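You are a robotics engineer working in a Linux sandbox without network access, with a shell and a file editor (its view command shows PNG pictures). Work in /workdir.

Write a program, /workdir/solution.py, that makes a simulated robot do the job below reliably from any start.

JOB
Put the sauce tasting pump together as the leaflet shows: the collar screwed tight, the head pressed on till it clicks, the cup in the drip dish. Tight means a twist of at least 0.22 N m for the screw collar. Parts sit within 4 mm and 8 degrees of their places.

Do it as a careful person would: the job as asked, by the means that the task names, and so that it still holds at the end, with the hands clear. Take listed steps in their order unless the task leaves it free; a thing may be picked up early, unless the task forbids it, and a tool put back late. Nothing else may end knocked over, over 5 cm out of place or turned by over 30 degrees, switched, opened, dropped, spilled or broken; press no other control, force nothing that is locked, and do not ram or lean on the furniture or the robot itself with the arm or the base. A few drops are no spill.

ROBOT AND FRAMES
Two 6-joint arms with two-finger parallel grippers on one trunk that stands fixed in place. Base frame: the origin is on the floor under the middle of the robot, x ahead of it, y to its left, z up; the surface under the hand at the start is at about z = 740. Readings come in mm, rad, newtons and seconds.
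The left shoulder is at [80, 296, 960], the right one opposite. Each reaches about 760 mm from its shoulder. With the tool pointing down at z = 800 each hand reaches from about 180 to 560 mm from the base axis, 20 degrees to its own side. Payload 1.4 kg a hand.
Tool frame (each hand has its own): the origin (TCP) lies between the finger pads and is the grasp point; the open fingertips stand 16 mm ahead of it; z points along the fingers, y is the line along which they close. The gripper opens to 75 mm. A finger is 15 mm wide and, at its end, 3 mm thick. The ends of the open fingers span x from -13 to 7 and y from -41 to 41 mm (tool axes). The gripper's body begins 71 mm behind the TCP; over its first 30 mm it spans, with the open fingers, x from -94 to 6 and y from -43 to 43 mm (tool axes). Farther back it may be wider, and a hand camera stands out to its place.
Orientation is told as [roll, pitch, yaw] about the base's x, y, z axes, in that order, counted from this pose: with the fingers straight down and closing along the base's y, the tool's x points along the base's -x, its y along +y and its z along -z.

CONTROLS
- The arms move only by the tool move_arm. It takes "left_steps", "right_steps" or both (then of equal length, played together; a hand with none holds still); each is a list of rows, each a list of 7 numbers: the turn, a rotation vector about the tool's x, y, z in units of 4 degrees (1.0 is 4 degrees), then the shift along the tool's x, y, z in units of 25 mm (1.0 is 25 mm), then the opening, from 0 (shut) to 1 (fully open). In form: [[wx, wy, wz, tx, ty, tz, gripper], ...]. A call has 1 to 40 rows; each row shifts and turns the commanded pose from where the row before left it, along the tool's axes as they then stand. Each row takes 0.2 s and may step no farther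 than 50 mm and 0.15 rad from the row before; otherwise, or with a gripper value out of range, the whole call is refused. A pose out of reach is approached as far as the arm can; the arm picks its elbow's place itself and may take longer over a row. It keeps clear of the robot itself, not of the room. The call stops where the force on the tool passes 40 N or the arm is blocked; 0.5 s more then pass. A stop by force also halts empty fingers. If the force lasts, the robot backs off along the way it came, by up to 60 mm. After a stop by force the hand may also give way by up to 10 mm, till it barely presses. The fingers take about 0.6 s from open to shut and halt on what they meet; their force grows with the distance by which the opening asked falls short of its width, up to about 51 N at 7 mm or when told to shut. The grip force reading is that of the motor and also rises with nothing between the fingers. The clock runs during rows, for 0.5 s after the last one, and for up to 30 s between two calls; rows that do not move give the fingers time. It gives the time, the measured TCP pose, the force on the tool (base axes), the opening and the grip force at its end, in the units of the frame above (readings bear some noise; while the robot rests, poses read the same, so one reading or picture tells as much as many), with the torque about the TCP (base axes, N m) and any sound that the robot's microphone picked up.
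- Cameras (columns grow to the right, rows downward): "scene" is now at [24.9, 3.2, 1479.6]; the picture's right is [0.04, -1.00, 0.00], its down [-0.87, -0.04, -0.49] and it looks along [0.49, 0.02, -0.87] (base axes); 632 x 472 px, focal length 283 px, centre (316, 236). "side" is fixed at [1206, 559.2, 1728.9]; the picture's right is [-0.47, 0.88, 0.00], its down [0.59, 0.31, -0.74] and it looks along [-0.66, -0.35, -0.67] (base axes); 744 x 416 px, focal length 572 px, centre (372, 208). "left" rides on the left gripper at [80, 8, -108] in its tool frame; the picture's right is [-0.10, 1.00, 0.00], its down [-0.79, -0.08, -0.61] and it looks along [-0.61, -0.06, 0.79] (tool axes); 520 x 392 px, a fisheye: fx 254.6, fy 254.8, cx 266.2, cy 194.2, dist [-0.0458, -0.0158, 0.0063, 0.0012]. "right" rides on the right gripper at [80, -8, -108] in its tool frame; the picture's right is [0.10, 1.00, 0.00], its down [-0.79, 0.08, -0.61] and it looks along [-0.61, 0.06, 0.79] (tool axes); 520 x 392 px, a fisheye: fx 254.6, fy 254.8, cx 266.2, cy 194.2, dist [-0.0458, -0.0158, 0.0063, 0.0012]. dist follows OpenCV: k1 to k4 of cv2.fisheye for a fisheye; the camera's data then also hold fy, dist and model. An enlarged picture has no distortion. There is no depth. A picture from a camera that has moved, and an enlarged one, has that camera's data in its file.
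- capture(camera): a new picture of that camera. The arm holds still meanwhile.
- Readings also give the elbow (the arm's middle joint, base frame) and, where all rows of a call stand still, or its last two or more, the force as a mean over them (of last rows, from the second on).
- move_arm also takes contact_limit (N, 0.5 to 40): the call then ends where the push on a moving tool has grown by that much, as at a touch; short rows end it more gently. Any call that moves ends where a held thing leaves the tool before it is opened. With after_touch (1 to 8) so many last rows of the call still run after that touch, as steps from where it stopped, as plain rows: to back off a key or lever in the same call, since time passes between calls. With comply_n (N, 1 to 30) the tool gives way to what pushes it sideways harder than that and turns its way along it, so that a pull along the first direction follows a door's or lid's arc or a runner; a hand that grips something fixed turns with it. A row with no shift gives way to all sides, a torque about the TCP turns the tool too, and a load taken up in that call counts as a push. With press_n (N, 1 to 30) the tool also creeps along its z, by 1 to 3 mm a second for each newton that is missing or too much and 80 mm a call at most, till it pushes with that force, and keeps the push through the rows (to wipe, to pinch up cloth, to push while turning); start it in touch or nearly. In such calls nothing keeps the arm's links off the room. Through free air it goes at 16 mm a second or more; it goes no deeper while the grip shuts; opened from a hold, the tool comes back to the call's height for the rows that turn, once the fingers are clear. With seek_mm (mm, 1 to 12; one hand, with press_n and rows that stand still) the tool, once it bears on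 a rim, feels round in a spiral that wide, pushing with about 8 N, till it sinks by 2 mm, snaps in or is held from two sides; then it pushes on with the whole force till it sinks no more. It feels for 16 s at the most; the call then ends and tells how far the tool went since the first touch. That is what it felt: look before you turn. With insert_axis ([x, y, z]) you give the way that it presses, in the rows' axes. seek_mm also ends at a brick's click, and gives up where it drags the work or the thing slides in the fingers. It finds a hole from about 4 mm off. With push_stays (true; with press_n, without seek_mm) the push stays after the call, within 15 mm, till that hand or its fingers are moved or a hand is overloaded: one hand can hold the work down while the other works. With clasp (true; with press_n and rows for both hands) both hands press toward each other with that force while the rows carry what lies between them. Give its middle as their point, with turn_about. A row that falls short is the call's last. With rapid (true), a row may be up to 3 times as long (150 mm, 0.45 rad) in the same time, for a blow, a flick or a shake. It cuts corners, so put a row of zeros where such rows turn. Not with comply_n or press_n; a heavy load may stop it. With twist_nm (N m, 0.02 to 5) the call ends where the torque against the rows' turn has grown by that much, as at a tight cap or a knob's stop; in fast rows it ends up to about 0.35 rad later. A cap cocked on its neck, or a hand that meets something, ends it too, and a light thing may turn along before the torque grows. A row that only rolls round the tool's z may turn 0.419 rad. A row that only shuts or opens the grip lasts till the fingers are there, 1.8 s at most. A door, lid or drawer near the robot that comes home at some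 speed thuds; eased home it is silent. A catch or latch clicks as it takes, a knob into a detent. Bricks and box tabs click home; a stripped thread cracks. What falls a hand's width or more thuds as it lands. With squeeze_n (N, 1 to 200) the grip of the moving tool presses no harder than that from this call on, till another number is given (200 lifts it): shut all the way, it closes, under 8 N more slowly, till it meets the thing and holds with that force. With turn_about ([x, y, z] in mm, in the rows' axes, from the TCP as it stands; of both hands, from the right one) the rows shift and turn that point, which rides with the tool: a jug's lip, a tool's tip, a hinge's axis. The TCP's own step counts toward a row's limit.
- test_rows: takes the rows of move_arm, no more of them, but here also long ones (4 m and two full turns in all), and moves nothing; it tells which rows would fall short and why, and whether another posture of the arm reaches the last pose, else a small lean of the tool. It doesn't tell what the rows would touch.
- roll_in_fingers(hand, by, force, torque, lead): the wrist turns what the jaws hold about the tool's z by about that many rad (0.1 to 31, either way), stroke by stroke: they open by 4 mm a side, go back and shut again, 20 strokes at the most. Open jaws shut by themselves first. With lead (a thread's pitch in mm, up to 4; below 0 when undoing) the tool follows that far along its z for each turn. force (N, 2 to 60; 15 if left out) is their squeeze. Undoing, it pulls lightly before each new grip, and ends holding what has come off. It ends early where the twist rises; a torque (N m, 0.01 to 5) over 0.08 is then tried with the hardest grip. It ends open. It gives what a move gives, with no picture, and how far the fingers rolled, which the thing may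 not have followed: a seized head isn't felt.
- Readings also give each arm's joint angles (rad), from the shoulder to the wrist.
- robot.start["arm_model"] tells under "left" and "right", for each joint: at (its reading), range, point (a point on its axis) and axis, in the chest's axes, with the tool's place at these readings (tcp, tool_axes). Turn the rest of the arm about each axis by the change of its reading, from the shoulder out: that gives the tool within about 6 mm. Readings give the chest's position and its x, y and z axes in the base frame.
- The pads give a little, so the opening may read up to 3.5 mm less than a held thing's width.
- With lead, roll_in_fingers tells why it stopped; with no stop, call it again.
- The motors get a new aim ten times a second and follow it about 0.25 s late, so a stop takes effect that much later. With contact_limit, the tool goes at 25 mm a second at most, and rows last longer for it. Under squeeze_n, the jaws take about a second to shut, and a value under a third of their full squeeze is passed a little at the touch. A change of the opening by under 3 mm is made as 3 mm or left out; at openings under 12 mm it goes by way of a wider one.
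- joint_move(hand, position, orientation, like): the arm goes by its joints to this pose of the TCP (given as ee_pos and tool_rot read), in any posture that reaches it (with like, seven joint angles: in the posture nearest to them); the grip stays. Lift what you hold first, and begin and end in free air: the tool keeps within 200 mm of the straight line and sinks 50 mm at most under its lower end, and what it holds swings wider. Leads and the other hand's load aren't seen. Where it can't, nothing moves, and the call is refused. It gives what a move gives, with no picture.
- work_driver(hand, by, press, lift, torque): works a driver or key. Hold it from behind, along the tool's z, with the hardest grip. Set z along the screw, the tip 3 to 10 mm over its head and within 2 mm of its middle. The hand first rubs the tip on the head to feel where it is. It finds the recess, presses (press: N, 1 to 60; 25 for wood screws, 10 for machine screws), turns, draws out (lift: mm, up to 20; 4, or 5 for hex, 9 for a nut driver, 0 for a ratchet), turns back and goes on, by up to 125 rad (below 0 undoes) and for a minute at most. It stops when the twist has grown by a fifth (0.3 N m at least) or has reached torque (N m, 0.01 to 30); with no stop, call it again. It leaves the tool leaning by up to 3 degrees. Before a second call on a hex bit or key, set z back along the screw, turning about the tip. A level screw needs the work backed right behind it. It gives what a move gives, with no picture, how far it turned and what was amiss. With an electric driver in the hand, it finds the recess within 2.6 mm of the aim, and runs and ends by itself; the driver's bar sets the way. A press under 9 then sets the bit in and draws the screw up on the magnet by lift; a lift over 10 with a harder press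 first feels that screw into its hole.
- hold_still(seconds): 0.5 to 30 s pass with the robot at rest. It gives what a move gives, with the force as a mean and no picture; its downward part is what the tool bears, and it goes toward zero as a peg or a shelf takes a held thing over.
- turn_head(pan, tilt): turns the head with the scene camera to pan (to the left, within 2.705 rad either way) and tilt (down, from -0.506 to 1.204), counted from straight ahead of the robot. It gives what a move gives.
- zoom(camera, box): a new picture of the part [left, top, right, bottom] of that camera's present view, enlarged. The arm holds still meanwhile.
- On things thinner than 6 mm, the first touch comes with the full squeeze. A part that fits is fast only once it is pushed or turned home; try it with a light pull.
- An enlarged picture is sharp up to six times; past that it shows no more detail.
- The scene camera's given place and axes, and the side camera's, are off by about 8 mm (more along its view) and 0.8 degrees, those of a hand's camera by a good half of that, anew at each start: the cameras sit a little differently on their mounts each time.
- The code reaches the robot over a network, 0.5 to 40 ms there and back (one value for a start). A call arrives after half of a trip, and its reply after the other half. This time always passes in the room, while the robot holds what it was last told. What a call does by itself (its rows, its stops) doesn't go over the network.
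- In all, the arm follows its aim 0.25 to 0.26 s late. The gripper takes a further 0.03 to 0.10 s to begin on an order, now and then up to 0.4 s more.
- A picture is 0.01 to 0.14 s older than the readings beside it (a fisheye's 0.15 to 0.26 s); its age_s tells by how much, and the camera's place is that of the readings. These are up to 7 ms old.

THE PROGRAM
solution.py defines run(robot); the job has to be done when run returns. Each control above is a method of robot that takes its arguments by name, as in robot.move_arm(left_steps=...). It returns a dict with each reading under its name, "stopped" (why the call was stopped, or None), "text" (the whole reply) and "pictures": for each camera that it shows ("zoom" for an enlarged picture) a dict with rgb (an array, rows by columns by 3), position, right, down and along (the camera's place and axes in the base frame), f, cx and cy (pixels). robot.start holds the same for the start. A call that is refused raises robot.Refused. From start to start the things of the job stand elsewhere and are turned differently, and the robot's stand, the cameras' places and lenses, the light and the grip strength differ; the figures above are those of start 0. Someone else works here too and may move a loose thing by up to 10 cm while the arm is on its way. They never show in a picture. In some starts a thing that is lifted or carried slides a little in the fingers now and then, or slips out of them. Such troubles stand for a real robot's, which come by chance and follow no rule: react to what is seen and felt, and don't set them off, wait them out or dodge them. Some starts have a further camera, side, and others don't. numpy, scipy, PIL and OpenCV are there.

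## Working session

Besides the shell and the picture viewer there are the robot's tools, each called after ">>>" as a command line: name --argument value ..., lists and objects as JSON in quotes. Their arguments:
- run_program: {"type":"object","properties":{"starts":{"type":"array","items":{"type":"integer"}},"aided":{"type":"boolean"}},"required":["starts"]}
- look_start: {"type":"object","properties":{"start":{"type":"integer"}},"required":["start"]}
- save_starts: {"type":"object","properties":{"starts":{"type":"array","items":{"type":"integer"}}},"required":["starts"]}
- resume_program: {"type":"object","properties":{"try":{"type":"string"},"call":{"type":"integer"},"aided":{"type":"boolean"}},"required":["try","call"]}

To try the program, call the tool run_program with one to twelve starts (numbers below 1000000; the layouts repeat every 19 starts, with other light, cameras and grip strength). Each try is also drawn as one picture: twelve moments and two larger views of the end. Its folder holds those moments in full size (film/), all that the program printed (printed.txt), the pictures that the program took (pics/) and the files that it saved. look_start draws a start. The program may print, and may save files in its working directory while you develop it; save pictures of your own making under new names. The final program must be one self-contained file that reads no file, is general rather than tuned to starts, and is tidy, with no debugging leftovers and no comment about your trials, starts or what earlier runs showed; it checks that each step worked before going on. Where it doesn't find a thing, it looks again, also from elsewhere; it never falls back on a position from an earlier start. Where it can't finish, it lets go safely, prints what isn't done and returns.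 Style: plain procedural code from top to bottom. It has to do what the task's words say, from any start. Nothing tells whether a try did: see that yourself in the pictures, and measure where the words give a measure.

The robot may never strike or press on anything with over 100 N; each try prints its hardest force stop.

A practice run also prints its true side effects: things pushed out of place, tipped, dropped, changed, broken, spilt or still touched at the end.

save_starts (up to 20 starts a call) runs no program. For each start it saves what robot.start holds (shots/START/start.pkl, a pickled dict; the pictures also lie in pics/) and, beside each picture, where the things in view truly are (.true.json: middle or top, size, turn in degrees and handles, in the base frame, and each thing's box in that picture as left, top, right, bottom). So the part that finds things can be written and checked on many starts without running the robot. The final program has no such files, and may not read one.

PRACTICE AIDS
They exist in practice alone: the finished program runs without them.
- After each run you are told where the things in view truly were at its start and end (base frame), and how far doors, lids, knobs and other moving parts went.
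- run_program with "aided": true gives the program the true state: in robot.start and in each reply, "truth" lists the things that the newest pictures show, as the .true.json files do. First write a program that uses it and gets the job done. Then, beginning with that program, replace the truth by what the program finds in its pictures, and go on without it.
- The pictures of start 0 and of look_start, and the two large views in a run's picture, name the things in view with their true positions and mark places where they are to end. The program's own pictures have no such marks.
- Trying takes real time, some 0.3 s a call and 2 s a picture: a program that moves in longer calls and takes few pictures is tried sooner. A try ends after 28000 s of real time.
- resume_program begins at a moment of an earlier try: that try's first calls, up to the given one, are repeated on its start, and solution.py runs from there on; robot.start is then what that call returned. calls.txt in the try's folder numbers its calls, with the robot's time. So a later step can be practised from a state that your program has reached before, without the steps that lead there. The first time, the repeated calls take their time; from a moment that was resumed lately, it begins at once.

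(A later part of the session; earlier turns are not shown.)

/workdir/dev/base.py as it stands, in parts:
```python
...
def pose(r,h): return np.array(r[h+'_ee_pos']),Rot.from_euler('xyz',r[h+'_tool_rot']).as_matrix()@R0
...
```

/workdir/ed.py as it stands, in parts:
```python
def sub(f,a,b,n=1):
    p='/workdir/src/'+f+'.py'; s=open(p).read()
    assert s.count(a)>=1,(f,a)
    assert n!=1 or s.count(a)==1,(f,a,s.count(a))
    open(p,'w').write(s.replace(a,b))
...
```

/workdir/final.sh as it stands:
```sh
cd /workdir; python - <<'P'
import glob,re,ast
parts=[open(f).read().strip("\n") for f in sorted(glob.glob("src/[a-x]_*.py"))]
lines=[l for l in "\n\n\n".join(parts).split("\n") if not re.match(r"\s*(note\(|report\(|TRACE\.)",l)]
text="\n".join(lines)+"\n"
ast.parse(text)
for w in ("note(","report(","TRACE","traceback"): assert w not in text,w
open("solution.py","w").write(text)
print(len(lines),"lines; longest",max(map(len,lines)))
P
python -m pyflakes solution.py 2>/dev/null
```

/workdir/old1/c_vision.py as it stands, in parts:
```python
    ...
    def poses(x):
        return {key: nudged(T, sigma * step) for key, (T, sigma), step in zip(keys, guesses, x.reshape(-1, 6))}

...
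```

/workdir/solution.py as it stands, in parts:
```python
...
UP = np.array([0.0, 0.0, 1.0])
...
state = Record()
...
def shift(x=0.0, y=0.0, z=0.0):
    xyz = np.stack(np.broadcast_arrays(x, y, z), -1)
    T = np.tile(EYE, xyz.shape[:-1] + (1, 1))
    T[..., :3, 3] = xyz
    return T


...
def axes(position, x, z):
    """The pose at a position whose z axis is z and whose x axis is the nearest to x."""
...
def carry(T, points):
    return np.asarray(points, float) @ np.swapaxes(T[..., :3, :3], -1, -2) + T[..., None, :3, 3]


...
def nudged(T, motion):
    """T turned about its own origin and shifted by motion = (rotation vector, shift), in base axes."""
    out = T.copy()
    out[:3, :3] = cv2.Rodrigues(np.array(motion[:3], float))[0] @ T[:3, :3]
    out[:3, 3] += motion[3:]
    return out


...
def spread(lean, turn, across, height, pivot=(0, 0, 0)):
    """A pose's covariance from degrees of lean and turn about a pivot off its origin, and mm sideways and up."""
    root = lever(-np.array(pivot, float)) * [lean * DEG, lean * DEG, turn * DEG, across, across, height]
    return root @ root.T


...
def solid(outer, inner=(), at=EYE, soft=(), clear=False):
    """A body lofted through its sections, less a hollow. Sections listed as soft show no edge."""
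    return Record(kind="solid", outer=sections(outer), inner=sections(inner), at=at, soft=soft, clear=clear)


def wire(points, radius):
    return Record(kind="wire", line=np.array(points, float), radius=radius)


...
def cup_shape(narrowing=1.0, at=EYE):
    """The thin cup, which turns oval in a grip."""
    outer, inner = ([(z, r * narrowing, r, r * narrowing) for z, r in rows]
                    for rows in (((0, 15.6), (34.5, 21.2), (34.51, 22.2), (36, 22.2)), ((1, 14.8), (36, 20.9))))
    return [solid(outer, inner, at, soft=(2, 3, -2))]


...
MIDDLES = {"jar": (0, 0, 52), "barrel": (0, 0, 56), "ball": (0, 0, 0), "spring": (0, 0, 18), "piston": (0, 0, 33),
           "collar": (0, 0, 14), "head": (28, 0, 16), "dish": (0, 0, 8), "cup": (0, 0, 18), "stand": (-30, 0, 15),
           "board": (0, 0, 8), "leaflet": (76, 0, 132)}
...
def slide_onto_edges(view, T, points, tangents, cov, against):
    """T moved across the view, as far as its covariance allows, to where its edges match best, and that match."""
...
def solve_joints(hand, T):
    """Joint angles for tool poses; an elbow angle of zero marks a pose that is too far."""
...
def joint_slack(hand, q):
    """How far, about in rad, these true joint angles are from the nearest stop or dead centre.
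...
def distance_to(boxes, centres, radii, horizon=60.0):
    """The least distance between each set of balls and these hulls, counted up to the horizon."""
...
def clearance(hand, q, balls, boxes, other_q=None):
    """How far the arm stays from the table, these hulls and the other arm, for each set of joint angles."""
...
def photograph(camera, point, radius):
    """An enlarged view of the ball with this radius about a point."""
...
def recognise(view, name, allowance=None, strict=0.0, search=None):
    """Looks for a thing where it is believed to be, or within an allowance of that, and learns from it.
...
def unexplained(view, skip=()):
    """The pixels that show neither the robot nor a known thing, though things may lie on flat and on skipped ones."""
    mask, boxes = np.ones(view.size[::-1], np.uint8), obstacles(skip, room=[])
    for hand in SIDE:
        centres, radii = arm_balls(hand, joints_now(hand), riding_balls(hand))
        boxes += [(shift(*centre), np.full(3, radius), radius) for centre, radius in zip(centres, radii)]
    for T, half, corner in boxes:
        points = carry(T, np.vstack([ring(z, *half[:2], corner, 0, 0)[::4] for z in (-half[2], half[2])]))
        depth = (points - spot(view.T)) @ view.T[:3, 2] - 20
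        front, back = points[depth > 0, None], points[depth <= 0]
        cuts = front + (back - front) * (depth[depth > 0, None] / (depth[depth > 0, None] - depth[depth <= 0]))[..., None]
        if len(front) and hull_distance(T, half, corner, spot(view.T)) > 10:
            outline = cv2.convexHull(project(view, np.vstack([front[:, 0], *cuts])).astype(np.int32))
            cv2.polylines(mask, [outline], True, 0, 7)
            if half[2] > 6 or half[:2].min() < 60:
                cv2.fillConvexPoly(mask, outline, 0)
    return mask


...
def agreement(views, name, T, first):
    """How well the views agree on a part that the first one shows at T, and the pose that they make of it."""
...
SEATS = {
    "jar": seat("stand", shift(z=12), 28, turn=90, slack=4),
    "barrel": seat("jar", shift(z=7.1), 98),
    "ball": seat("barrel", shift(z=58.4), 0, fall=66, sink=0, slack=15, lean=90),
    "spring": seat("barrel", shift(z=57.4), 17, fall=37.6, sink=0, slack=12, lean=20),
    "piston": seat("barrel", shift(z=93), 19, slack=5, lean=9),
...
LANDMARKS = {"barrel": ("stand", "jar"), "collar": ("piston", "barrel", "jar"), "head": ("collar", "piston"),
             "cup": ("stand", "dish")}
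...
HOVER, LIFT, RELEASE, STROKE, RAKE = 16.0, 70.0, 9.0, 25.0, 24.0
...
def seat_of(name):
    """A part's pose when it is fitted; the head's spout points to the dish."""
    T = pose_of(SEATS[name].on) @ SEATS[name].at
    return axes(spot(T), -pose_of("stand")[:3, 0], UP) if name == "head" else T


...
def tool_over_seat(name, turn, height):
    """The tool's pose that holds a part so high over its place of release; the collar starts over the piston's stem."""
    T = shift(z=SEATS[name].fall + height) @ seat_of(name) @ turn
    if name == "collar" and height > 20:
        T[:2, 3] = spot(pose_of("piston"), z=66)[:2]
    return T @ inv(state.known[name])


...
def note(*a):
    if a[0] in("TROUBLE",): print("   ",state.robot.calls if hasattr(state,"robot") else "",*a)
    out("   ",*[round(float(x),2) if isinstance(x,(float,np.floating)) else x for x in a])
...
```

```bash
cd /workdir && cat src/h_plan.py
```

```text
# ---------------------------------------------------------------- choosing how to hold a part

def seat(on, at, entry, turn=15, fall=0.0, sink=5.0, slack=3.5, lean=4.0):
    """Where a part belongs on another.

    The part first meets anything entry mm over the place where it is let go, and drops by fall from there. It is
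    lowered till it bears, by up to sink mm too far. It fits again after a turn by so many degrees, and counts as
    seated within slack mm of its height and lean degrees.
    """
    return Record(on=on, at=at, entry=entry, turn=turn, fall=fall, sink=sink, slack=slack, lean=lean * DEG)


SEATS = {
    "jar": seat("stand", shift(z=12), 28, turn=90, slack=4),
    "barrel": seat("jar", shift(z=7.1), 98),
    "ball": seat("barrel", shift(z=58.4), 0, fall=66, sink=0, slack=15, lean=90),
    "spring": seat("barrel", shift(z=57.4), 17, fall=37.6, sink=0, slack=12, lean=20),
    "piston": seat("barrel", shift(z=93), 19, slack=5, lean=9),
    "collar": seat("jar", shift(z=102.7), 65, lean=1.8),
    "head": seat("piston", shift(z=53.5), 14, turn=360, lean=6),
    "dish": seat("stand", shift(-73.4, 0, 9.5) @ spin("z", 90 * DEG), 5, turn=180, sink=2, slack=2.2, lean=3),
    "cup": seat("dish", shift(z=3.8), 12.5, sink=0.5),
}
# What the cameras go by while a part is set down, if not just by the thing that it goes onto; the plainest first.
LANDMARKS = {"barrel": ("stand", "jar"), "collar": ("piston", "barrel", "jar"), "head": ("collar", "piston"),
             "cup": ("stand", "dish")}
# Parts that may drag the one beneath them out of its seat when they are taken up again.
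BENEATH = {"collar": "piston", "cup": "dish"}
HOVER, LIFT, RELEASE, STROKE, RAKE = 16.0, 70.0, 9.0, 25.0, 24.0
HOPELESS = 2.5


def grip(width, heights, pad, squeeze, azimuths=range(360), slide=0.0, walls=(0,), give=5, tilt=180, room=20, cost=0.0):
    """A way to hold a part where it is this wide; it reads up to give mm less under the squeeze.

    The pads' point (x, z) goes to a height on its axis or on a wall so far off it, and may slide along flat sides.
    """
    return Record(width=width, heights=heights, pad=(pad[0], 0, pad[1]), squeeze=squeeze, azimuths=list(azimuths),
                  slide=slide, walls=walls, least=max(width - give, 0.6), tilt=tilt, opening=min(width + room, 75),
                  cost=cost, grasps=None)


ALONG_SPOUT = [*range(78, 102), *range(258, 282)]
GRIPS = {
    "jar": [grip(56, (62, 74), (-3, 4), 30, range(0, 360, 90)), grip(42.5, (96, 99), (-2, 6), 30, room=24, cost=0.3)],
    "barrel": [grip(27, (109, 111.5), (-1, 10), 30, room=17), grip(26.2, (66, 80), (-1, 9), 30, room=17),
               grip(8, (30, 40), (0, 11.5), 30, cost=0.5)],
    "ball": [grip(12, (0, 0), (0, 12.2), 10, tilt=40, room=16),
             grip(12, (0, 0), (0.3, 12.5), 10, slide=3, tilt=50, room=10, cost=0.4)],
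    "spring": [grip(18, (30, 32), (-2, 8), 10, room=18), grip(18, (27, 31), (0, 11), 10, room=18, cost=0.2)],
    "piston": [grip(11, (50, 58), (-2, 7), 25), grip(11, (32, 45), (0, 12), 25, cost=0.2)],
    "collar": [grip(51.4, (11, 13), (-3, 8), 30)],
    "head": [grip(38, (28, 28), (-2, 8), 40), grip(38, (29, 31), (0, 11.5), 40, ALONG_SPOUT, room=14, cost=0.5),
             grip(21, (1.5, 3.5), (0, 10.5), 30, ALONG_SPOUT, room=16, cost=0.8)],
    "dish": [grip(52, (13, 15), (-0.5, 11.5), 15, (0, 180), 17), grip(60, (13, 15), (-0.5, 11.5), 15, (90, 270), 14),
             grip(2, (12, 13), (-0.5, 11.5), 15, (0, 180), 12, (-24.7, 24.7), cost=0.15),
             grip(2, (12, 13), (-0.5, 11.5), 15, (90, 270), 9, (-28.7, 28.7), cost=0.15)],
    "cup": [grip(44, (32, 35), (-2, 7), 3, give=12), grip(37, (6, 10), (-1, 8), 3, give=12, cost=0.8)],
}


def seat_of(name):
    """A part's pose when it is fitted; the head's spout points to the dish."""
    T = pose_of(SEATS[name].on) @ SEATS[name].at
    return axes(spot(T), -pose_of("stand")[:3, 0], UP) if name == "head" else T


def turned_copies(name, T):
    """The poses of a part that serve as well as T."""
    copies = T @ spin("z", np.arange(0, 360, SEATS[name].turn) * DEG)
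    leans = (0, -0.4, 0.4) if name == "ball" else (0,)
    return np.vstack([copies @ spin("x", a) @ spin("y", b) for a in leans for b in leans])


def release_poses(name):
    return turned_copies(name, shift(z=SEATS[name].fall) @ seat_of(name))


def grasps_of(name, hold, count=8000):
    """Tool poses in a part's frame at which the fingers touch it with their pads only."""
    if hold.grasps is None:
        slides, tilts = rng.uniform(-1, 1, (2, count))
        grasps = (shift(z=rng.uniform(*hold.heights, count)) @ spin("z", rng.choice(hold.azimuths, count) * DEG)
                  @ shift(slides * hold.slide, rng.choice(hold.walls, count)) @ spin("y", tilts * hold.tilt * DEG)
                  @ DOWN @ inv(shift(*hold.pad)))
        balls = hand_balls(hold.width + 6)
        hold.grasps = grasps[distance_to(HULLS[name], carry(grasps, balls[:, :3]), balls[:, 3], 5.0) > 2.3]
    return hold.grasps


def awkwardness(hand, tools, rises, opening, boxes):
    """How near the arm comes to its stops or to touching anything on a vertical line over each tool pose.

    Zero is ideal, 1 is barely clear, and from HOPELESS on it will not do.
    """
    q, balls = solve_joints(hand, shift(z=np.array(rises))[:, None] @ tools), hand_balls(opening)
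    balls[:, 3] += np.clip(-balls[:, 2] / 15, 0, 6)
    cost = np.exp((0.045 - joint_slack(hand, q).min(0)) / 0.08) + (tools[:, 2, 1] / 0.25) ** 2
    good = np.flatnonzero(cost < 1.4)
    good = good[np.argsort(cost[good] > 1, kind="stable")[:600]]
    total = np.full(len(tools), np.inf)
    total[good] = cost[good] + np.exp((0.5 - clearance(hand, q[:, good], balls, boxes, PARKED).min(0)) / 3)
    return total


def brink(ball):
    """The direction in which the board falls off right beside the ball at this pose; zero if it does not."""
    return unit(RADIAL[ground_height(spot(ball) + 11 * RADIAL) < spot(ball)[2] - TABLE - 10].sum(0))


def drawbacks(name, hand, start, grasps):
    """Counts against grasps whose camera sees the part end on or behind another, and those like one that failed.

    A ball at the brink is best taken with a finger in the way of its fall.
    """
    eyes = spot(grasps @ CAMERA[hand]) - MIDDLES[name]
    cost = 0.5 * np.exp((unit(eyes)[:, 2] - 1) / 0.06)
    lines = carry(start, MIDDLES[name] + eyes[:, None] * np.linspace(0.1, 0.7, 8)[:, None]) + np.outer(np.arange(8), 3 * UP)
    cost += 0.5 * (distance_to(obstacles([name, *state.fitted]), lines, np.zeros(8), 10.0) < 6)
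    if name == "ball":
        cost += norm(np.cross((start @ grasps)[:, :3, 1], brink(start)), axis=1)
    for failed_name, failed_hand, failed in state.failed:
        if (failed_name, failed_hand) == (name, hand):
            cost += 0.7 * (((start @ grasps)[:, :3, :3] * failed[:3, :3]).sum((1, 2)) > 2.6)
    return cost


def pick_costs(name, hand, hold, tools, boxes):
    """The awkwardness of taking a part; it is hopeless where the closing fingers would catch another thing too."""
    costs = awkwardness(hand, tools, (5 * (name == "ball"), 12, 30, LIFT), hold.opening, boxes)
    tips = np.vstack([hand_balls(width)[:18] for width in np.arange(hold.width + 2, hold.opening, 4)])
    good = np.flatnonzero(costs < 2 * HOPELESS)
    costs[good[distance_to(obstacles([name]), carry(tools[good], tips[:, :3]), tips[:, 3], 2.0) < -0.5]] = np.inf
    return costs


def picks(name, start):
    """For each hand and way of holding, the grasps by which a part can be taken from this pose, the easiest first."""
    out, boxes = [], obstacles(moved={name: start})
    for hold in GRIPS[name]:
        for hand in SIDE:
            grasps = grasps_of(name, hold)
            grasps = grasps[np.abs((start @ grasps)[:, 2, 1]) < 0.25]
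            costs = pick_costs(name, hand, hold, start @ grasps, boxes)
            grasps, costs = grasps[costs < HOPELESS], costs[costs < HOPELESS]
            costs += hold.cost + drawbacks(name, hand, start, grasps)
            out.append((hand, hold, grasps[np.argsort(costs)], np.sort(costs)))
    return out


def seating_costs(name, hand, hold, tools, entry, boxes):
    """The awkwardness of setting a part down; the head is pressed on, which takes a wrist that stands over it."""
    pressed = name == "head" and tools[0, 2, 3] > TABLE + 100
    cost = awkwardness(hand, tools, (-STROKE * pressed, entry / 2, entry + HOVER), hold.width + RELEASE, boxes)
    return cost + pressed * (norm((spot(tools @ inv(FLANGE)) - spot(tools))[:, :2], axis=1) / 130) ** 2


def best_carry(name, choices, goals, entry):
    """The easiest of these picks by which a part gets to one of these goals: a hand, a grasp and the goal; or None.

    Of grasps that are much alike, or differ only by a turn about a round part, only the easiest is tried.
    """
    best, least, boxes = None, np.inf, obstacles([name])
    for hand, hold, grasps, costs in choices:
        untried = (joint_slack(hand, solve_joints(hand, goals[:, None] @ grasps)) > 0.045).any(0)
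        traits = grasps[:, 2 * (len(goals) > 4):3] * [25, 25, 25, 0.6]
        for k in np.flatnonzero(untried):
            if untried[k] and costs[k] < least:
                untried &= norm(traits - traits[k], axis=(1, 2)) > 1
                placing = seating_costs(name, hand, hold, goals @ grasps[k], entry, boxes)
                if placing.min() < 1.5 and costs[k] + placing.min() < least:
                    least = costs[k] + placing.min()
                    best = Record(hand=hand, hold=hold, grasp=grasps[k], goal=goals[placing.argmin()], cost=least)
    return best


def plan_rake(name, count=1500):
    """A hand, its pose in the part's frame and a direction to push a hemmed-in part with shut fingers; or None."""
    balls, boxes = part_balls(name, pose_of(name)), obstacles([name])
    turns, tilts, sides = rng.uniform(-1, 1, (3, count))
    tools = spin("z", np.pi * turns) @ spin("y", 0.5 * tilts) @ DOWN
    ways = tools[:, :3, 1] * np.sign(sides)[:, None]
    rears = (ways @ (balls[:, :3] - middle_of(name)).T - balls[:, 3]).min(1)
    tips = middle_of(name) + (rears - 9)[:, None] * ways
    tools = shift(*tips.T[:2], TABLE + ground_height(tips)) @ tools @ shift(z=-16)
    before, midway, after = (distance_to(boxes, balls[:, :3] + push * ways[:, None], balls[:, 3]) for push in (0, 6, 16))
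    costs = np.array([awkwardness(hand, tools, (6, 30, LIFT), 0, obstacles())
                      + awkwardness(hand, shift(*RAKE * ways.T) @ tools, (6, 30), 0, boxes) for hand in SIDE])
    costs += np.where((before < 12) & (midway > before) & (after > before + 7), tilts ** 2 - (after - before - 16) / 5, np.inf)
    side, k = np.unravel_index(costs.argmin(), costs.shape)
    if costs.min() < 2 * HOPELESS:
        return Record(hand=list(SIDE)[side], grasp=inv(pose_of(name)) @ tools[k], way=ways[k])


def free_places(name, rests, count=3000):
    """Poses in which a part rests in these ways on a free stretch of the table, the upright and the roomy ones first."""
    x, y, _ = carry(pose_of("stand"), rng.uniform([-170, -400, 0], [60, 430, 0], (count, 3))).T
    rests = np.array([rest_poses(name, rest, 360)[0] for rest in rests if rest[2] != -1])
    places = shift(x, y) @ spin("z", rng.uniform(0, 2 * np.pi, count)) @ rng.choice(rests, count)
    balls = part_balls(name, EYE)
    room = distance_to(obstacles([name]), carry(places, balls[:, :3]), balls[:, 3], 45.0)
    order = np.argsort(np.abs(x - 370) / 10 + rng.normal(0, 8, count) - room - 10 * places[:, 2, 2])
    return places[order[room[order] > 12]]


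def plan_carry(name):
    """A carry straight to the part's seat, or else to a place on the table from which there is an easier one."""
    choices, entry = picks(name, pose_of(name)), SEATS[name].entry
    direct, detours = best_carry(name, choices, release_poses(name), entry), []
    if direct and direct.cost < 1.4:
        return direct, True
    tipping = TIPPING.get(name, []) if pose_of(name)[2, 2] < -0.3 else []
    for place in free_places(name, RESTS[name][bool(tipping):] + tipping)[:500]:
        first = best_carry(name, choices, turned_copies(name, place), 15)
        if first:
            second = best_carry(name, picks(name, place), release_poses(name), entry)
            detours.append((first.cost + (second.cost if second else HOPELESS), first, bool(second)))
        if sum(leads_on for *_, leads_on in detours) > 3 or len(detours) > 40:
            break
    cost, first, _ = min(detours, key=lambda detour: detour[0], default=(np.inf, None, False))
    if direct and direct.cost < cost + 0.3:
        return direct, True
    if not first:
        state.mistaken.append((name, state.rest.get(name)))
        forget(name)
        raise Trouble(f"no hand can get at the {name}")
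    return first, False
```

```bash
cd /workdir && sh final.sh && awk 'length>120{print FILENAME":"FNR":"length": "$0}' src/[a-x]_*.py | grep -v 'note(' ; python - <<'E'
import ast,collections
src=open('/workdir/solution.py').read(); t=ast.parse(src)
loads=collections.Counter(n.id for n in ast.walk(t) if isinstance(n,ast.Name) and isinstance(n.ctx,ast.Load))
top=[]
for n in t.body:
    if isinstance(n,(ast.FunctionDef,ast.ClassDef)): top.append(n.name)
    elif isinstance(n,ast.Assign):
        for x in n.targets:
            top+= [y.id for y in ast.walk(x) if isinstance(y,ast.Name) and isinstance(y.ctx,ast.Store)]
    elif isinstance(n,(ast.Import,ast.ImportFrom)): top+=[a.asname or a.name for a in n.names]
print("unused top:",[x for x in top if not loads[x]])
print("dups:",[x for x,c in collections.Counter(top).items() if c>1])
import builtins
for f in ast.walk(t):
    if isinstance(f,ast.FunctionDef):
        st={n.id for n in ast.walk(f) if isinstance(n,ast.Name) and isinstance(n.ctx,ast.Store)}|{a.arg for a in f.args.args}|({f.args.vararg.arg} if f.args.vararg else set())|({f.args.kwarg.arg} if f.args.kwarg else set())
        for l in ast.walk(f):
            if isinstance(l,ast.Lambda): st|={a.arg for a in l.args.args}
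            if isinstance(l,ast.ExceptHandler) and l.name: st.add(l.name)
        ld={n.id for n in ast.walk(f) if isinstance(n,ast.Name) and isinstance(n.ctx,ast.Load)}
        un=[x for x in st-ld if x!='_']
        undefined=[x for x in ld-st if x not in top and not hasattr(builtins,x)]
        shadow=[x for x in st if x in top]
        if un or undefined or shadow: print(f.name,"unused",un,"undefined",undefined,"shadows",shadow)
E
```

```text
2262 lines; longest 136
unused top: ['run']
dups: []
```

```bash
cd /workdir && python - <<'E'
import glob
for f in sorted(glob.glob('src/[a-x]_*.py')):
    for i,l in enumerate(open(f).read().split('\n'),1):
        if len(l)>120 and 'note(' not in l: print(f"{f[4:-3]}:{i}:{len(l)}:{l}")
E
cat ed.py; grep -n '^\s*#' solution.py | cut -c1-170
```

```text
b_shapes:14:124:    "barrel": [solid([(0, 4), (46, 4), (52, 13.1), (97.9, 13.1), (97.91, 20.5), (100.5, 20.5), (100.51, 13.5), (112, 13.5)],
b_shapes:22:127:             wire([(12, 0, 18.4), (64, 0, 16.6), (67, 0, 16), (69.7, 0, 14.2), (71.4, 0, 11.6), (72, 0, 8.5), (72, 0, 2)], 4)],
b_shapes:26:126:              solid([(9.5, 33.1, 33.1, 0.2), (39.8, 32.35, 32.35, 0.2)], [(9.5, 29.75, 29.75, 0.2), (39.8, 30.3, 30.3, 0.2)]),
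b_shapes:27:126:              solid([(z, 29.65, 33.7, 0.2) for z in (9.5, 14.75)], [(z, 28, 32.05, 0.2) for z in (9.5, 14.75)], shift(-73.4)),
b_shapes:45:122:FINGER = np.array([(-58, -93, 25), (-43, -58, 20), (-30, -40.5, 15.3), (-11.5, -26, 7.6), (0, -19, 5.6), (8, -12.25, 4.2),
c_vision:43:136:        return cup_shape(np.clip(state.width[state.held[name]] / (state.hold.width - 1), 0.8, 1), axes(0, state.known[name][1, :3], UP))
c_vision:103:125:    score = score / len(points) - 0.005 * (a * offsets ** 2 + 2 * b * np.outer(offsets, offsets) + c * offsets[:, None] ** 2)
c_vision:186:126:    starts = [slide_onto_edges(view, nudged(T, motion), points, tangents, cov, against) for motion in [np.zeros(6), *motions]]
f_move:139:122:            best = np.argmax(np.minimum(gaps[-1], margin + 5) + 0.3 * gaps.mean(0) + 8 * np.minimum(gaps.min(0) - gap, 0))
f_move:148:124:    for count, scatter, margin in ((0, 0, margin), (120, 0.25, margin), (200, 0.5, margin), (250, 0.8, 15), (250, 0.4, 12)):
f_move:153:125:        nodes = np.vstack([ends, extra[(joint_slack(hand, extra) > 0.05) & (clearance(hand, extra, balls, boxes) > margin)]])
h_find:17:121:TIPPING = {"head": [(0, 1, -0.2, 21.3), (0, -1, -0.2, 21.3)], "cup": [(1, 0, -0.3, 26.4)], "collar": [(1, 0, 0.8, 28.8)],
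h_find:61:122:        cuts = front + (back - front) * (depth[depth > 0, None] / (depth[depth > 0, None] - depth[depth <= 0]))[..., None]
h_find:218:122:    best = max((agreement(views, name, *pose) for pose in [*poses, (seat_of(name), views[0])]), key=lambda a: a.explained)
h_plan:118:124:    lines = carry(start, MIDDLES[name] + eyes[:, None] * np.linspace(0.1, 0.7, 8)[:, None]) + np.outer(np.arange(8), 3 * UP)
h_plan:186:121:    before, midway, after = (distance_to(boxes, balls[:, :3] + push * ways[:, None], balls[:, 3]) for push in (0, 6, 16))
h_plan:189:127:    costs += np.where((before < 12) & (midway > before) & (after > before + 7), tilts ** 2 - (after - before - 16) / 5, np.inf)
h_plan:196:121:    """Poses in which a part rests in these ways on a free stretch of the table, the upright and the roomy ones first."""
i_hand:10:121:    """Tries how a held part may have slid and swung in the fingers, and takes over what fits the view clearly better."""
i_hand:116:121:    """Brings a held part high over the easiest of these poses and sees how it lies in the fingers. Returns that pose."""
i_hand:187:124:    views, marks, seen = [photograph(camera, point, 70) for camera in cameras], LANDMARKS.get(name, [SEATS[name].on]), set()
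i_hand:218:125:    coming = [solve_joints(hand, tool_over_seat(name, turn, h)) for h in (SEATS[name].entry / 2, -STROKE * (name == "head"))]
j_screw:82:122:        if not (recognise(view, "collar", spread(0.3, 0.1, 0.7, 1.2)) or recognise(view, "collar", spread(3, 0.1, 3, 3))):
def sub(f,a,b,n=1):
    p='/workdir/src/'+f+'.py'; s=open(p).read()
    assert s.count(a)>=1,(f,a)
    assert n!=1 or s.count(a)==1,(f,a,s.count(a))
    open(p,'w').write(s.replace(a,b))
def between(f,a,b,new):
    p='/workdir/src/'+f+'.py'; s=open(p).read(); i=s.index(a); j=s.index(b,i+1) if b else len(s)
    open(p,'w').write(s[:i]+new+s[j:])
39:# ---------------------------------------------------------------- poses
108:# ---------------------------------------------------------------- shapes
307:# ---------------------------------------------------------------- edges in pictures
500:# ---------------------------------------------------------------- the arms
509:# An arm's errors, in order: each joint's offset, sag, sine term, cosine term and play, then the camera's mount.
592:# ---------------------------------------------------------------- what is believed
593:# state.known holds each arm's errors, the scene camera's pose and the pose of each thing that has been found
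594:# (in the tool frame while it is held). state.doubt is their joint covariance. Each sighting corrects them all.
683:# ---------------------------------------------------------------- keeping clear
697:# What the robot keeps its arms out of, going by their readings.
700:# The fittings behind the work and the wall beside it, in the stand's frame.
779:# ---------------------------------------------------------------- moving
780:# state.aim holds the pose each arm was last told. The soft joints trail it, the more the harder the tool presses.
781:# In free air they trail it only by their sag, which keeps the reckoning of the aim from drifting.
974:# ---------------------------------------------------------------- looking
1100:# ---------------------------------------------------------------- finding things
1102:# How a thing can rest, the usual ways first: its direction that points up, and the height of its middle.
1115:# Ways of standing on an edge from which a part that was upside down tips over into a handier rest.
1416:# ---------------------------------------------------------------- choosing how to hold a part
1439:# What the cameras go by while a part is set down, if not just by the thing that it goes onto; the plainest first.
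1442:# Parts that may drag the one beneath them out of its seat when they are taken up again.
1645:# ---------------------------------------------------------------- taking and setting down
1814:# ---------------------------------------------------------------- fitting
1991:# ---------------------------------------------------------------- screwing the collar down
2091:# ---------------------------------------------------------------- the job
```

```bash
cd /workdir && python - <<'E'
from ed import *
sub('b_shapes','''    "barrel": [solid([(0, 4), (46, 4), (52, 13.1), (97.9, 13.1), (97.91, 20.5), (100.5, 20.5), (100.51, 13.5), (112, 13.5)],
                     [(54, 11.4), (112, 11.4)], soft=(-1,))],''','''    "barrel": [solid([(0, 4), (46, 4), (52, 13.1), (97.9, 13.1), (97.91, 20.5), (100.5, 20.5), (100.51, 13.5),
                      (112, 13.5)], [(54, 11.4), (112, 11.4)], soft=(-1,))],''')
sub('b_shapes','''             wire([(12, 0, 18.4), (64, 0, 16.6), (67, 0, 16), (69.7, 0, 14.2), (71.4, 0, 11.6), (72, 0, 8.5), (72, 0, 2)], 4)],''',
'''             wire([(12, 0, 18.4), (64, 0, 16.6), (67, 0, 16), (69.7, 0, 14.2), (71.4, 0, 11.6), (72, 0, 8.5),
                   (72, 0, 2)], 4)],''')
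sub('b_shapes','''              solid([(9.5, 33.1, 33.1, 0.2), (39.8, 32.35, 32.35, 0.2)], [(9.5, 29.75, 29.75, 0.2), (39.8, 30.3, 30.3, 0.2)]),
              solid([(z, 29.65, 33.7, 0.2) for z in (9.5, 14.75)], [(z, 28, 32.05, 0.2) for z in (9.5, 14.75)], shift(-73.4)),''',
'''              solid([(9.5, 33.1, 33.1, 0.2), (39.8, 32.35, 32.35, 0.2)],
                    [(9.5, 29.75, 29.75, 0.2), (39.8, 30.3, 30.3, 0.2)]),
              solid([(z, 29.65, 33.7, 0.2) for z in (9.5, 14.75)],
                    [(z, 28, 32.05, 0.2) for z in (9.5, 14.75)], shift(-73.4)),''')
sub('b_shapes','''(0, -19, 5.6), (8, -12.25, 4.2),
                   (13, -7.7, 3.3)''','''(0, -19, 5.6),
                   (8, -12.25, 4.2), (13, -7.7, 3.3)''')
sub('c_vision','''        return cup_shape(np.clip(state.width[state.held[name]] / (state.hold.width - 1), 0.8, 1), axes(0, state.known[name][1, :3], UP))''',
'''        narrowing = np.clip(state.width[state.held[name]] / (state.hold.width - 1), 0.8, 1)
        return cup_shape(narrowing, axes(0, state.known[name][1, :3], UP))''')
sub('c_vision','''    score = score / len(points) - 0.005 * (a * offsets ** 2 + 2 * b * np.outer(offsets, offsets) + c * offsets[:, None] ** 2)''',
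'''    remoteness = a * offsets ** 2 + 2 * b * np.outer(offsets, offsets) + c * offsets[:, None] ** 2
    score = score / len(points) - 0.005 * remoteness''')
sub('c_vision','''    starts = [slide_onto_edges(view, nudged(T, motion), points, tangents, cov, against) for motion in [np.zeros(6), *motions]]''',
'''    starts = [slide_onto_edges(view, nudged(T, motion), points, tangents, cov, against)
              for motion in [np.zeros(6), *motions]]''')
sub('f_move','''            best = np.argmax(np.minimum(gaps[-1], margin + 5) + 0.3 * gaps.mean(0) + 8 * np.minimum(gaps.min(0) - gap, 0))''',
'''            pinch = np.minimum(gaps.min(0) - gap, 0)
            best = np.argmax(np.minimum(gaps[-1], margin + 5) + 0.3 * gaps.mean(0) + 8 * pinch)''')
sub('f_move','''    for count, scatter, margin in ((0, 0, margin), (120, 0.25, margin), (200, 0.5, margin), (250, 0.8, 15), (250, 0.4, 12)):''',
'''    rounds = (0, 0, margin), (120, 0.25, margin), (200, 0.5, margin), (250, 0.8, 15), (250, 0.4, 12)
    for count, scatter, margin in rounds:''')
sub('f_move','''        nodes = np.vstack([ends, extra[(joint_slack(hand, extra) > 0.05) & (clearance(hand, extra, balls, boxes) > margin)]])''',
'''        free = (joint_slack(hand, extra) > 0.05) & (clearance(hand, extra, balls, boxes) > margin)
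        nodes = np.vstack([ends, extra[free]])''')
sub('h_find','''"cup": [(1, 0, -0.3, 26.4)], "collar": [(1, 0, 0.8, 28.8)],
           "dish"''','''"cup": [(1, 0, -0.3, 26.4)],
           "collar": [(1, 0, 0.8, 28.8)], "dish"''')
sub('h_find','''        front, back = points[depth > 0, None], points[depth <= 0]
        cuts = front + (back - front) * (depth[depth > 0, None] / (depth[depth > 0, None] - depth[depth <= 0]))[..., None]''',
'''        front, back, front_depth = points[depth > 0, None], points[depth <= 0], depth[depth > 0, None]
        cuts = front + (back - front) * (front_depth / (front_depth - depth[depth <= 0]))[..., None]''')
sub('h_find','''    best = max((agreement(views, name, *pose) for pose in [*poses, (seat_of(name), views[0])]), key=lambda a: a.explained)''',
'''    poses.append((seat_of(name), views[0]))
    best = max((agreement(views, name, *pose) for pose in poses), key=lambda outcome: outcome.explained)''')
sub('h_plan','''    lines = carry(start, MIDDLES[name] + eyes[:, None] * np.linspace(0.1, 0.7, 8)[:, None]) + np.outer(np.arange(8), 3 * UP)''',
'''    lines = carry(start, MIDDLES[name] + eyes[:, None] * np.linspace(0.1, 0.7, 8)[:, None])
    lines += np.outer(np.arange(8), 3 * UP)''')
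sub('h_plan','''    before, midway, after = (distance_to(boxes, balls[:, :3] + push * ways[:, None], balls[:, 3]) for push in (0, 6, 16))''',
'''    before, midway, after = (distance_to(boxes, balls[:, :3] + push * ways[:, None], balls[:, 3])
                             for push in (0, 6, 16))''')
sub('h_plan','''    costs += np.where((before < 12) & (midway > before) & (after > before + 7), tilts ** 2 - (after - before - 16) / 5, np.inf)''',
'''    frees = (before < 12) & (midway > before) & (after > before + 7)
    costs += np.where(frees, tilts ** 2 - (after - before - 16) / 5, np.inf)''')
sub('h_plan','on a free stretch of the table, the upright and the roomy ones first.','on a free stretch of the table, the upright and roomy ones first.')
sub('i_hand','"""Tries how a held part may have slid and swung in the fingers, and takes over what fits the view clearly better."""','"""Tries how a held part may have slid and swung in the fingers, and adopts what fits the view clearly better."""')
sub('i_hand','"""Brings a held part high over the easiest of these poses and sees how it lies in the fingers. Returns that pose."""','"""Brings a held part over the easiest of these poses and sees how it lies in the fingers. Returns that pose."""')
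sub('i_hand','''    views, marks, seen = [photograph(camera, point, 70) for camera in cameras], LANDMARKS.get(name, [SEATS[name].on]), set()''',
'''    views = [photograph(camera, point, 70) for camera in cameras]
    marks, seen = LANDMARKS.get(name, [SEATS[name].on]), set()''')
sub('i_hand','''    coming = [solve_joints(hand, tool_over_seat(name, turn, h)) for h in (SEATS[name].entry / 2, -STROKE * (name == "head"))]''',
'''    coming = [solve_joints(hand, tool_over_seat(name, turn, height))
              for height in (SEATS[name].entry / 2, -STROKE * (name == "head"))]''')
sub('j_screw','''        if not (recognise(view, "collar", spread(0.3, 0.1, 0.7, 1.2)) or recognise(view, "collar", spread(3, 0.1, 3, 3))):''',
'''        if not (recognise(view, "collar", spread(0.3, 0.1, 0.7, 1.2))
                or recognise(view, "collar", spread(3, 0.1, 3, 3))):''')
E
sh final.sh && python -c "import ast;ast.parse(open('/workdir/solution.py').read())" && mkdir -p bak/048 && cp src/* bak/048/ 2>/dev/null; cp solution.py bak/final_048.py
```

```text
2278 lines; longest 120
```

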